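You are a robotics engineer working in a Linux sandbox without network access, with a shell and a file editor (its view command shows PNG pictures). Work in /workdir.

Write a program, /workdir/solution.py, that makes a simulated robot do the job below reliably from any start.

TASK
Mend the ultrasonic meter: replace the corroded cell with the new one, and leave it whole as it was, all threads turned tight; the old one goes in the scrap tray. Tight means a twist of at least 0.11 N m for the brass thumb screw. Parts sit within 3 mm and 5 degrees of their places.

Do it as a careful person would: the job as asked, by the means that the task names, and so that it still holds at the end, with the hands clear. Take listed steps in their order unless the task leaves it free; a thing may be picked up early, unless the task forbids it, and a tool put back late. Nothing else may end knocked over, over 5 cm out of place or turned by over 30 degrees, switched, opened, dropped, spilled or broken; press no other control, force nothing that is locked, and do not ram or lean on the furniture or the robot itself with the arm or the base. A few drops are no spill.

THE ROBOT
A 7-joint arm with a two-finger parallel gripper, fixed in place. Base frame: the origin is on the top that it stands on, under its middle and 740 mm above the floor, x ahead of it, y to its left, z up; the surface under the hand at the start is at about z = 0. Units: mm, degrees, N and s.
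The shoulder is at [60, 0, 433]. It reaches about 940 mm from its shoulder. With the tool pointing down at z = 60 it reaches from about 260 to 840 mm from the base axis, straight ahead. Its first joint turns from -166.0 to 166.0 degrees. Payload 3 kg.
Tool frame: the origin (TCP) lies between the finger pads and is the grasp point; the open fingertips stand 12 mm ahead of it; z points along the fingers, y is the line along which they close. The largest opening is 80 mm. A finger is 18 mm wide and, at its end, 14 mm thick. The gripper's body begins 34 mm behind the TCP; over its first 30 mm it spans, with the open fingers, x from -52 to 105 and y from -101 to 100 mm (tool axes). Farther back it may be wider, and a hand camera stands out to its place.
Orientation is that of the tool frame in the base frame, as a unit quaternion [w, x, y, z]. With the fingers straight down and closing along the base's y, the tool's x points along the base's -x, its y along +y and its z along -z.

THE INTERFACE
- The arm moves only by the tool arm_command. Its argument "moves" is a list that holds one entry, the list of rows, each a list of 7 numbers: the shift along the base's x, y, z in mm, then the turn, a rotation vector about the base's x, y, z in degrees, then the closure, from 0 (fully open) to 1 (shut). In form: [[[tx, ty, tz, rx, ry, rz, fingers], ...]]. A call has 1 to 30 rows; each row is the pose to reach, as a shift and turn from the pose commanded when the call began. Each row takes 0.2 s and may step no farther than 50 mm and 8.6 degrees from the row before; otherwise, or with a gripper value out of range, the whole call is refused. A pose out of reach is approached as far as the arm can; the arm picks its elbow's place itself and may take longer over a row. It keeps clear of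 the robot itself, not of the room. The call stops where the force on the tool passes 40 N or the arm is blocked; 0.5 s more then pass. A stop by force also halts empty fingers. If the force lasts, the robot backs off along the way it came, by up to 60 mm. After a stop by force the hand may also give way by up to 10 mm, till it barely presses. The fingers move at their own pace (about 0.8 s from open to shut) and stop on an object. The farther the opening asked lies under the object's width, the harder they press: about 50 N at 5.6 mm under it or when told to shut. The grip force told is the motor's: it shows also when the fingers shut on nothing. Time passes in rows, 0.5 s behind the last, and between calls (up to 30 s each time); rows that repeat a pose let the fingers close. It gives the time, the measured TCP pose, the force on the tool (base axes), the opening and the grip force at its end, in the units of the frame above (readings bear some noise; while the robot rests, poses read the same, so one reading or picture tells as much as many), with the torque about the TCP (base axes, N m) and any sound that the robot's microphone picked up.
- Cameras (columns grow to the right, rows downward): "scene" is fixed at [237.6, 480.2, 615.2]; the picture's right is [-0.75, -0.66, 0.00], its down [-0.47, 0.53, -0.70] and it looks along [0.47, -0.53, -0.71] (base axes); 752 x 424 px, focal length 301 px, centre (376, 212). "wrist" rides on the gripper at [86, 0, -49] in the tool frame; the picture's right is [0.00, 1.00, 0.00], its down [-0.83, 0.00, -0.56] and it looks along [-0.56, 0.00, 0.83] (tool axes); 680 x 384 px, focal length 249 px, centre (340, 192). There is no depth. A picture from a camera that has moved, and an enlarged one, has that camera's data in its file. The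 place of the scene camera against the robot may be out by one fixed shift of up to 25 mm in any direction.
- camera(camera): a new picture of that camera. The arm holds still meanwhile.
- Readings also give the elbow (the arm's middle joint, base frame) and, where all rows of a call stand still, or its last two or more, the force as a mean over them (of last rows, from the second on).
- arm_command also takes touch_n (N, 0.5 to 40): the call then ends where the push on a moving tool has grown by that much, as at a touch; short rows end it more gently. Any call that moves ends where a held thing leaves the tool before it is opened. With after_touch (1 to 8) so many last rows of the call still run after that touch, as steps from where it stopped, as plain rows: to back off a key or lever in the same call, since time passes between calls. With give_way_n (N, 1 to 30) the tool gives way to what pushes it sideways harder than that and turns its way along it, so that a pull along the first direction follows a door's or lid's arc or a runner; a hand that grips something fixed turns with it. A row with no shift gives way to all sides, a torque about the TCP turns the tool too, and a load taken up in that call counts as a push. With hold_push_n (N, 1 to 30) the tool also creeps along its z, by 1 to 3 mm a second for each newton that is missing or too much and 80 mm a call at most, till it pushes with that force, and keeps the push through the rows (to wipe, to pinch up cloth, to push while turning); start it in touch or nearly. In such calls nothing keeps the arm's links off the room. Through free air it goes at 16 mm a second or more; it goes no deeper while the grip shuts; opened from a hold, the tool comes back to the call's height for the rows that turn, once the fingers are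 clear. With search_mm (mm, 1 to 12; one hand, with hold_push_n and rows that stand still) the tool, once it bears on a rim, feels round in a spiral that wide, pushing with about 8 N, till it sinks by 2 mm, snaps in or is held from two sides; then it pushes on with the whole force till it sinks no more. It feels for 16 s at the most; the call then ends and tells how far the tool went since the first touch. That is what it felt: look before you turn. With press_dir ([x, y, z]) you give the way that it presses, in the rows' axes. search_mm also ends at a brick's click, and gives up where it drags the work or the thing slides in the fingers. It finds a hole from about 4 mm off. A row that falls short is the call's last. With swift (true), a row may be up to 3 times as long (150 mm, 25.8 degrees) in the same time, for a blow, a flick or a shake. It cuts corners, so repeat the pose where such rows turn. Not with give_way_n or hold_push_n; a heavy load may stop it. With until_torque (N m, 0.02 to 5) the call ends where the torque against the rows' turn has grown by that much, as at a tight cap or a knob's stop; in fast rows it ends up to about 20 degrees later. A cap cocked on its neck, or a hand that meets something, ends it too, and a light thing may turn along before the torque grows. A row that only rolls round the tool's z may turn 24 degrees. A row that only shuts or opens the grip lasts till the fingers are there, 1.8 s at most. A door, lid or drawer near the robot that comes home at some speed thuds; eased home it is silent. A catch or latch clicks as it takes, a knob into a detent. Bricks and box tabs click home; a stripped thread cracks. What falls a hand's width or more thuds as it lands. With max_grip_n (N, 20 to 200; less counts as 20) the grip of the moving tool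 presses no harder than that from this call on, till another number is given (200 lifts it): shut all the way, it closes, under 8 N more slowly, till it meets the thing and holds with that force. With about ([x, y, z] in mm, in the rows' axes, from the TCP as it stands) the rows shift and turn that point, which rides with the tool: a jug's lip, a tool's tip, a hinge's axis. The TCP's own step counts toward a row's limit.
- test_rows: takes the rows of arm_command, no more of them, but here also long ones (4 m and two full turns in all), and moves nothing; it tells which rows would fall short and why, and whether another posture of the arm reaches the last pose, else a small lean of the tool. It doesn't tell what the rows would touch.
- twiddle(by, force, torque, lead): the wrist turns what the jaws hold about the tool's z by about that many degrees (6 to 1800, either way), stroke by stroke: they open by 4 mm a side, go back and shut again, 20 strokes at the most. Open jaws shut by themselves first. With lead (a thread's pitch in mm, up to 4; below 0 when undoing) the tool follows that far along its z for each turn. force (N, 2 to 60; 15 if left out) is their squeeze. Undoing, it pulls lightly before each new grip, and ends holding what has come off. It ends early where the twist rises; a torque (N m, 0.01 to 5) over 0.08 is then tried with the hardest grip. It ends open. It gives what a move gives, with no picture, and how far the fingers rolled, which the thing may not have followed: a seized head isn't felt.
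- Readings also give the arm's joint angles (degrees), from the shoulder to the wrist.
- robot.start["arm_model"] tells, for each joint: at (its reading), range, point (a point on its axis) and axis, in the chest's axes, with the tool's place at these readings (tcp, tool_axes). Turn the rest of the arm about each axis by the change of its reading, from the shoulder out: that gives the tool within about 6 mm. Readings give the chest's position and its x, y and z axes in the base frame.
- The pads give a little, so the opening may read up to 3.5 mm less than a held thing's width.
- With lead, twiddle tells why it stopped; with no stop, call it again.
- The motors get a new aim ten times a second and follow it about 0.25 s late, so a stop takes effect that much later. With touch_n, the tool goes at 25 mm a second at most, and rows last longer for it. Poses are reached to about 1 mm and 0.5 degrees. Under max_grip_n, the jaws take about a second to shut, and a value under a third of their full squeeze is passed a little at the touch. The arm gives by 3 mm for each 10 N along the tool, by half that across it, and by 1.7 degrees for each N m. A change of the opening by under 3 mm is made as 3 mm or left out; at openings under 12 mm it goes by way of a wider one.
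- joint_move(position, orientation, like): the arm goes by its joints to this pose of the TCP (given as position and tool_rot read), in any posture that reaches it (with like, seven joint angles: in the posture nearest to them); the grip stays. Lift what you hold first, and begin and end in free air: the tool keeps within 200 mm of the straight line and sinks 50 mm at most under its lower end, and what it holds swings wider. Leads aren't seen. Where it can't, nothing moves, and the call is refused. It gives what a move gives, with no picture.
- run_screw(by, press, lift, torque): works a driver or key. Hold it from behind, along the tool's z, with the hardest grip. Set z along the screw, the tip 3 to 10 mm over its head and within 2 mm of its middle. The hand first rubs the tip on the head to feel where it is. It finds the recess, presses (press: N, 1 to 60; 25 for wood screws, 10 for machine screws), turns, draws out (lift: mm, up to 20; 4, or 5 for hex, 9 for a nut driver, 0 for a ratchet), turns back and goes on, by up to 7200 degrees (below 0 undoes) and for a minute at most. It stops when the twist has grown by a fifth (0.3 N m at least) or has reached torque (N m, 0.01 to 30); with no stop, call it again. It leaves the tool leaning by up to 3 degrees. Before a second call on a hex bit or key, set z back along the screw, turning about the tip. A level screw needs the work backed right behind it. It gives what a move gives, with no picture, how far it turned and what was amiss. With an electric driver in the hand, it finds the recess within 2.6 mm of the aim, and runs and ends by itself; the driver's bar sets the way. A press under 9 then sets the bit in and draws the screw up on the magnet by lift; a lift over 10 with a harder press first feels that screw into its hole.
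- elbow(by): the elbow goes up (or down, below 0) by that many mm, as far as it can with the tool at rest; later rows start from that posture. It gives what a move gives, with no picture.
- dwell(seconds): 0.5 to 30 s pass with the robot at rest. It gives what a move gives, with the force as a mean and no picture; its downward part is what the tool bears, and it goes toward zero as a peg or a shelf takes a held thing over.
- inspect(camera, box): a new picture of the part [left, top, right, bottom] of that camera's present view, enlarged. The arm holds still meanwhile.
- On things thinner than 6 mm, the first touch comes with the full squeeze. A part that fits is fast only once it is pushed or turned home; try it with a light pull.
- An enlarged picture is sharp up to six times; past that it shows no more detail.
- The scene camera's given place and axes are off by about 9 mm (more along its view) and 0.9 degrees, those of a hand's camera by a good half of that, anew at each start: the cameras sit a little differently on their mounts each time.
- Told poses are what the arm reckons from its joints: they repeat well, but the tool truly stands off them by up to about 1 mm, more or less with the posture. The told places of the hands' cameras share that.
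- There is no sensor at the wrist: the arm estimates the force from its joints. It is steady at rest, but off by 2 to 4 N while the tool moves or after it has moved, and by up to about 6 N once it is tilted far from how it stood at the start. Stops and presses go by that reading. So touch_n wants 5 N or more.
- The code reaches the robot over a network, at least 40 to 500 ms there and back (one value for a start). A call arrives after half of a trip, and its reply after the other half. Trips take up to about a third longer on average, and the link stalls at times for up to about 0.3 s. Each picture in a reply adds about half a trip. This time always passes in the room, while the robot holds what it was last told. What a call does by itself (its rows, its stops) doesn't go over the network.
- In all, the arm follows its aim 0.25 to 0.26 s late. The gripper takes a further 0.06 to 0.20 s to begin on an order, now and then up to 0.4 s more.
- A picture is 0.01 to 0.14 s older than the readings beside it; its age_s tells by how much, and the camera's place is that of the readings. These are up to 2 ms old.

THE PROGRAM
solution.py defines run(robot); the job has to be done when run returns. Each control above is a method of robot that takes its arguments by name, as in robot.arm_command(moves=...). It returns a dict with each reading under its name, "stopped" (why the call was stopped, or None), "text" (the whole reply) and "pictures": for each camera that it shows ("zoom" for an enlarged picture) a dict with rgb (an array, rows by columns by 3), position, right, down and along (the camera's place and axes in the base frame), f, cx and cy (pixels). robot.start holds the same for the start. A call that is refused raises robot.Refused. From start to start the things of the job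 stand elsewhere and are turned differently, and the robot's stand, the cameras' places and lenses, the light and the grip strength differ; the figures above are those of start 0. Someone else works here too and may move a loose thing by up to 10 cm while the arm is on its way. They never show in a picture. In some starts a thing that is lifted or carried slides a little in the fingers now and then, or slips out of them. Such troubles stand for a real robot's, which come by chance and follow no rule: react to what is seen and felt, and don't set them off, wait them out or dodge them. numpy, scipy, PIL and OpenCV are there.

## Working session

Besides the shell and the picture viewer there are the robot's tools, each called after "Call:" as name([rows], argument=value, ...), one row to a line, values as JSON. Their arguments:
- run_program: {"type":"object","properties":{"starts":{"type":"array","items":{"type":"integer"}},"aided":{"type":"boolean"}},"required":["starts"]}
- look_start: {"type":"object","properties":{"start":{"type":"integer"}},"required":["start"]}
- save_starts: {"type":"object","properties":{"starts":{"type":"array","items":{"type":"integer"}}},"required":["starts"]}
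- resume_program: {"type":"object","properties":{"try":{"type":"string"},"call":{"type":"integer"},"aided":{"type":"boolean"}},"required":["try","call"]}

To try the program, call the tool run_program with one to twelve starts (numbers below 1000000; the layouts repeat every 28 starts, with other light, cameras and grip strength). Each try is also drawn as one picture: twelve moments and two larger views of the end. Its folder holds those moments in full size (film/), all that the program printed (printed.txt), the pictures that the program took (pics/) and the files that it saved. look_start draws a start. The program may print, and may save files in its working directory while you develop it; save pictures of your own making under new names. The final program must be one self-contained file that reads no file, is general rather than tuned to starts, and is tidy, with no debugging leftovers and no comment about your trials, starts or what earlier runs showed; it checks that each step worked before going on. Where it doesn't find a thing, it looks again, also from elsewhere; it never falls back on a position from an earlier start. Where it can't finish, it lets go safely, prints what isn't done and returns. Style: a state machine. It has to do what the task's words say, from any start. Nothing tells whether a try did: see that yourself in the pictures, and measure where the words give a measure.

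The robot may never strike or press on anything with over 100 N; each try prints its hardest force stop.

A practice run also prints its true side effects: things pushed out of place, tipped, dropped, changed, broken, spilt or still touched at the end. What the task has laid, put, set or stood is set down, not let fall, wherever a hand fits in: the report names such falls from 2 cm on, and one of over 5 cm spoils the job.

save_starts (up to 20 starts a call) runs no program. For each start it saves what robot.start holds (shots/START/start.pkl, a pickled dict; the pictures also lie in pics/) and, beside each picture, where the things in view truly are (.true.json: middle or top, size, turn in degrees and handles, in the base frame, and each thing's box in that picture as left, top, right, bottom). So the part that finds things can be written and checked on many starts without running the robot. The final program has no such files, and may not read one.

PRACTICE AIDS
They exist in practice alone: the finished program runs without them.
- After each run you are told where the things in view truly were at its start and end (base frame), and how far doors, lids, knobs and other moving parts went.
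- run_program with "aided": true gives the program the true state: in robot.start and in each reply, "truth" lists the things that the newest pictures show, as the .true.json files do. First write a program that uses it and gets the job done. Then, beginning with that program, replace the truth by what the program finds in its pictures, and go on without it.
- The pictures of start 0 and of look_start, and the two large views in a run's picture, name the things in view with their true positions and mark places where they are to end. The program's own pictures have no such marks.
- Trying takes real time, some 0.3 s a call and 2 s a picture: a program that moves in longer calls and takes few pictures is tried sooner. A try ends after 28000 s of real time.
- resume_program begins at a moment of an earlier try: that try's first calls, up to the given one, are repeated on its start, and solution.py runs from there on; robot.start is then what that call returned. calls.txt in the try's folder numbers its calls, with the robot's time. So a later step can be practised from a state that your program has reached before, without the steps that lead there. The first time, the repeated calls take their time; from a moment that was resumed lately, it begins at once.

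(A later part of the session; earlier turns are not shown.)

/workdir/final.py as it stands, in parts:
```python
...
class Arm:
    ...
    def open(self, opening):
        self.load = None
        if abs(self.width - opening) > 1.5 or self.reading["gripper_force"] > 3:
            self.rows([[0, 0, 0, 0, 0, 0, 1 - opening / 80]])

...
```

View /workdir/pics/holder.png

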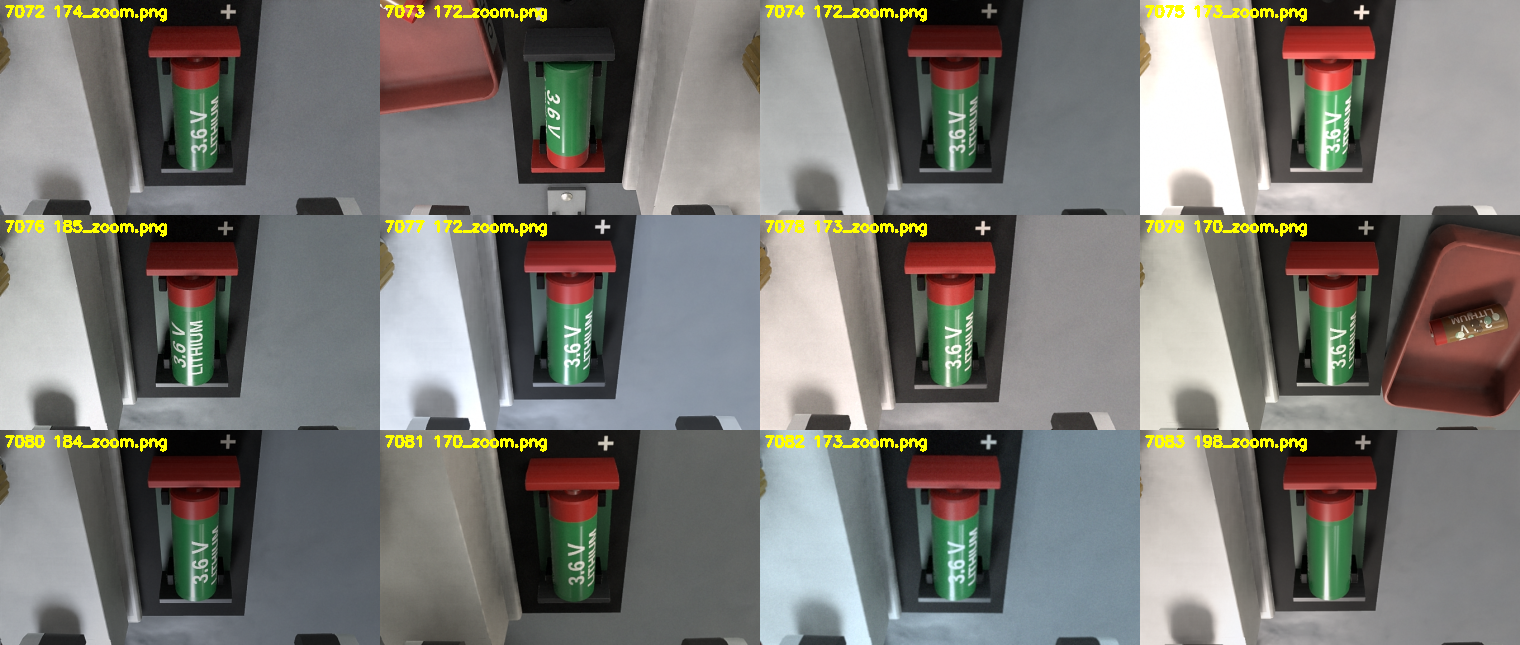

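View /workdir/pics/extra.png

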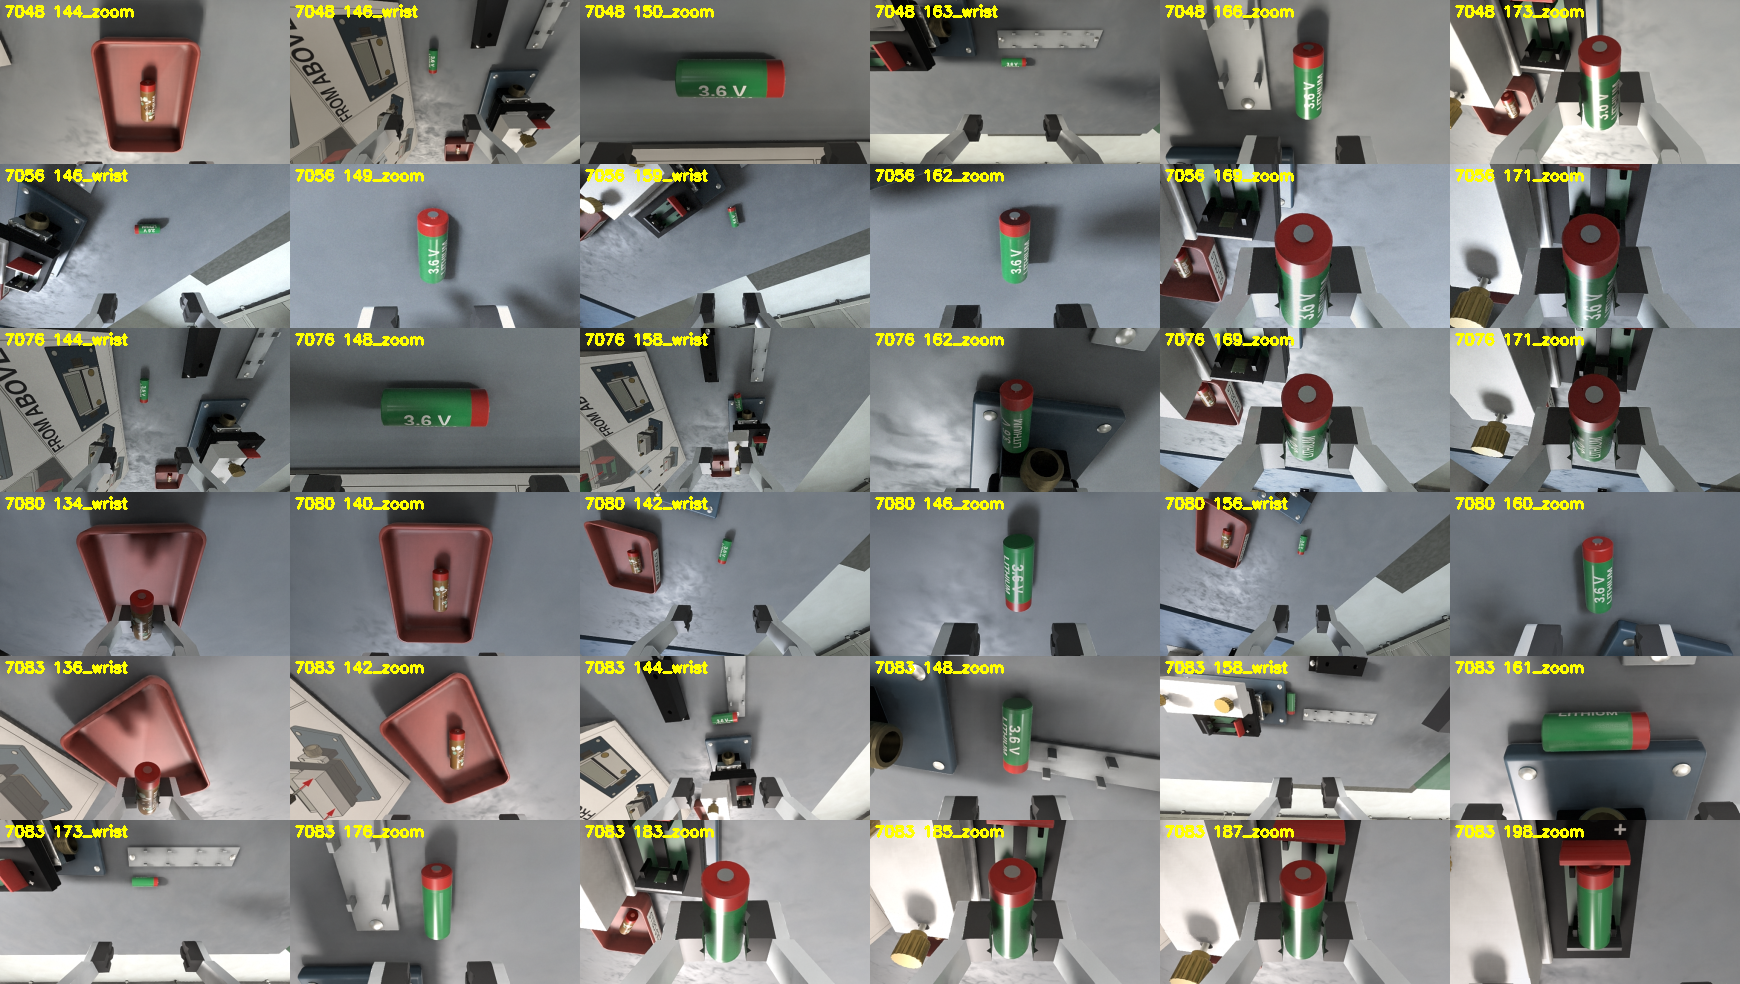

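```bash
cd /workdir && cat > solution.py <<'E'
def run(robot):
    s = robot.start
    print(s['position'], s['grip_width'], s['stopped'])
E
```

```text
(no output)
```

Call:
resume_program(try="130_start7050", call=110)

```text
start 7050: the program ran to its end; ended at 237 s after 0 calls; force stops 0; side effects: none; picture: runs/135_start7050/film.png
truly, at the start (base frame, mm): white battery cover middle [342.0, -540.0, 92.0], turned 90.0 degrees; new cell middle [347.0, -392.0, 13.0], turned -92.0 degrees; brass thumb screw middle [342.0, -584.0, 97.0], turned 90.0 degrees; brass thumb screw middle [342.0, -496.0, 97.0], turned 90.0 degrees
truly, at the end (base frame, mm): white battery cover middle [285.0, -540.0, 98.0], turned 90.0 degrees; new cell middle [347.0, -392.0, 13.0], turned -92.0 degrees; brass thumb screw middle [286.0, -497.0, 108.0], turned -75.0 degrees; corroded cell middle [320.0, -668.0, 17.0], turned -73.0 degrees; scrap tray top [220.0, -770.0, 4.0], turned -90.0 degrees; scrap tray middle [220.0, -770.0, 15.0], turned 90.0 degrees; leaflet middle [18.0, -486.0, 133.0], turned 90.0 degrees
[339.2, -672.8, 89.7] 0.0 stopped in row 12: the held thing left the tool; the commanded pose is now the measured one
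```

Call:
resume_program(try="130_start7056", call=125)

```text
start 7056: the program ran to its end; ended at 267 s after 0 calls; force stops 0; side effects: none; picture: runs/136_start7056/film.png
truly, at the start (base frame, mm): white battery cover middle [540.0, 192.0, 92.0], turned 180.0 degrees; new cell middle [378.0, 320.0, 9.0], turned -49.0 degrees; brass thumb screw middle [584.0, 192.0, 97.0], turned -180.0 degrees; brass thumb screw middle [496.0, 192.0, 97.0], turned -180.0 degrees; scrap tray top [770.0, 70.0, 4.0], turned 0.0 degrees; leaflet middle [461.0, -140.0, 133.0], turned 178.0 degrees
truly, at the end (base frame, mm): new cell middle [451.0, 282.0, 9.0], turned -106.0 degrees; scrap tray middle [770.0, 70.0, 15.0], turned 180.0 degrees; leaflet middle [461.0, -140.0, 133.0], turned 178.0 degrees
[467.5, 274.6, 79.9] 0.0 stopped in row 11: the held thing left the tool; the commanded pose is now the measured one
```

Call:
resume_program(try="134_start7076", call=125)

```text
start 7076: the program ran to its end; ended at 274 s after 0 calls; force stops 0; side effects: none; picture: runs/137_start7076/film.png
truly, at the start (base frame, mm): white battery cover middle [540.0, 242.0, 92.0], turned 180.0 degrees; new cell middle [408.0, 41.0, 9.0], turned -4.0 degrees; brass thumb screw middle [584.0, 242.0, 97.0], turned -180.0 degrees; brass thumb screw middle [496.0, 242.0, 97.0], turned -180.0 degrees; scrap tray top [770.0, 120.0, 4.0], turned 0.0 degrees; scrap tray middle [770.0, 120.0, 15.0], turned 180.0 degrees
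truly, at the end (base frame, mm): white battery cover middle [540.0, 185.0, 98.0], turned -180.0 degrees; new cell middle [437.0, 194.0, 21.0], turned -171.0 degrees; brass thumb screw middle [584.0, 185.0, 108.0], turned 13.0 degrees; brass thumb screw middle [497.0, 184.0, 108.0], turned 15.0 degrees; corroded cell middle [769.0, 126.0, 13.0], turned -180.0 degrees; scrap tray top [770.0, 120.0, 4.0], turned 0.0 degrees; leaflet middle [514.0, -116.0, 133.0], turned 177.0 degrees; scrap tray middle [770.0, 120.0, 15.0], turned -180.0 degrees
[384.0, 161.3, 72.1] 0.0 stopped in row 19: the held thing left the tool; the commanded pose is now the measured one
```

Call:
resume_program(try="134_start7080", call=123)

```text
start 7080: the program ran to its end; ended at 257 s after 0 calls; force stops 0; side effects: none; picture: runs/138_start7080/film.png
truly, at the start (base frame, mm): white battery cover middle [246.0, 518.0, 92.0], turned -135.0 degrees; new cell middle [317.0, 670.0, 9.0], turned 46.0 degrees; brass thumb screw middle [277.0, 549.0, 97.0], turned -135.0 degrees; brass thumb screw middle [215.0, 486.0, 97.0], turned -135.0 degrees; scrap tray top [495.0, 594.0, 4.0], turned 45.0 degrees
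truly, at the end (base frame, mm): white battery cover middle [288.0, 478.0, 98.0], turned -135.0 degrees; new cell middle [309.0, 661.0, 9.0], turned 64.0 degrees; brass thumb screw middle [319.0, 509.0, 108.0], turned 62.0 degrees; brass thumb screw middle [257.0, 447.0, 108.0], turned 62.0 degrees; corroded cell middle [490.0, 597.0, 13.0], turned -134.0 degrees; scrap tray top [495.0, 594.0, 4.0], turned 45.0 degrees; scrap tray middle [495.0, 594.0, 15.0], turned -135.0 degrees; leaflet middle [375.0, 227.0, 133.0], turned -138.0 degrees
[301.8, 650.8, 87.2] 0.0 stopped in row 6: the held thing left the tool; the commanded pose is now the measured one
```

Call:
resume_program(try="134_start7083", call=125)

```text
start 7083: the program ran to its end; ended at 266 s after 0 calls; force stops 0; side effects: none; picture: runs/139_start7083/film.png
truly, at the start (base frame, mm): white battery cover middle [540.0, 242.0, 92.0], turned 180.0 degrees; new cell middle [386.0, 216.0, 12.0], turned 95.0 degrees; brass thumb screw middle [584.0, 242.0, 97.0], turned -180.0 degrees; brass thumb screw middle [496.0, 242.0, 97.0], turned -180.0 degrees; scrap tray top [770.0, 120.0, 4.0], turned 0.0 degrees
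truly, at the end (base frame, mm): white battery cover middle [540.0, 185.0, 98.0], turned 180.0 degrees; new cell middle [425.0, 213.0, 9.0], turned 90.0 degrees; brass thumb screw middle [584.0, 184.0, 108.0], turned 13.0 degrees; brass thumb screw middle [496.0, 185.0, 108.0], turned 14.0 degrees; corroded cell middle [771.0, 126.0, 13.0], turned 151.0 degrees; scrap tray top [770.0, 120.0, 4.0], turned 0.0 degrees; leaflet middle [590.0, -79.0, 133.0], turned -174.0 degrees; scrap tray middle [770.0, 120.0, 15.0], turned 180.0 degrees
[384.5, 215.0, 80.5] 0.0 stopped in row 3: the held thing left the tool; the commanded pose is now the measured one
```

Call:
resume_program(try="130_start7048", call=126)

```text
start 7048: the program ran to its end; ended at 290 s after 0 calls; force stops 0; side effects: sv cell is still touched; picture: runs/140_start7048/film.png
truly, at the start (base frame, mm): white battery cover middle [540.0, 242.0, 92.0], turned 180.0 degrees; new cell middle [408.0, 41.0, 9.0], turned -4.0 degrees; brass thumb screw middle [584.0, 242.0, 97.0], turned -180.0 degrees; brass thumb screw middle [496.0, 242.0, 97.0], turned -180.0 degrees; scrap tray top [770.0, 120.0, 4.0], turned 0.0 degrees
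truly, at the end (base frame, mm): white battery cover middle [541.0, 185.0, 98.0], turned 180.0 degrees; new cell middle [360.0, 283.0, 30.0], turned -180.0 degrees; brass thumb screw middle [585.0, 185.0, 108.0], turned 16.0 degrees; brass thumb screw middle [497.0, 186.0, 108.0], turned 14.0 degrees; corroded cell middle [768.0, 122.0, 13.0], turned -179.0 degrees; scrap tray top [770.0, 120.0, 4.0], turned 0.0 degrees; leaflet middle [514.0, -116.0, 133.0], turned 177.0 degrees; scrap tray middle [770.0, 120.0, 15.0], turned -180.0 degrees
[360.2, 282.0, 34.1] 49.2 None
```

```bash
cd /workdir && cp final.py solution.py && md5sum solution.py final.py runs/134_start7083/solution.py && python3 -c "import ast;ast.parse(open('solution.py').read());print('parses')" && grep -nE "truth|open\(['\"]|pickle|DEV|trial|start [0-9]|TODO|debug" solution.py; grep -n "print(" solution.py; awk 'length>120' solution.py | wc -l
```

```text
ae0d5321e6ed08a6933da0b9204d7783  solution.py
ae0d5321e6ed08a6933da0b9204d7783  final.py
ae0d5321e6ed08a6933da0b9204d7783  runs/134_start7083/solution.py
parses
1824:        print(f"Stopped: {reason}. Not done: {'; '.join(job.left_to_do()) or 'the hand is not back'}.")
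0
```

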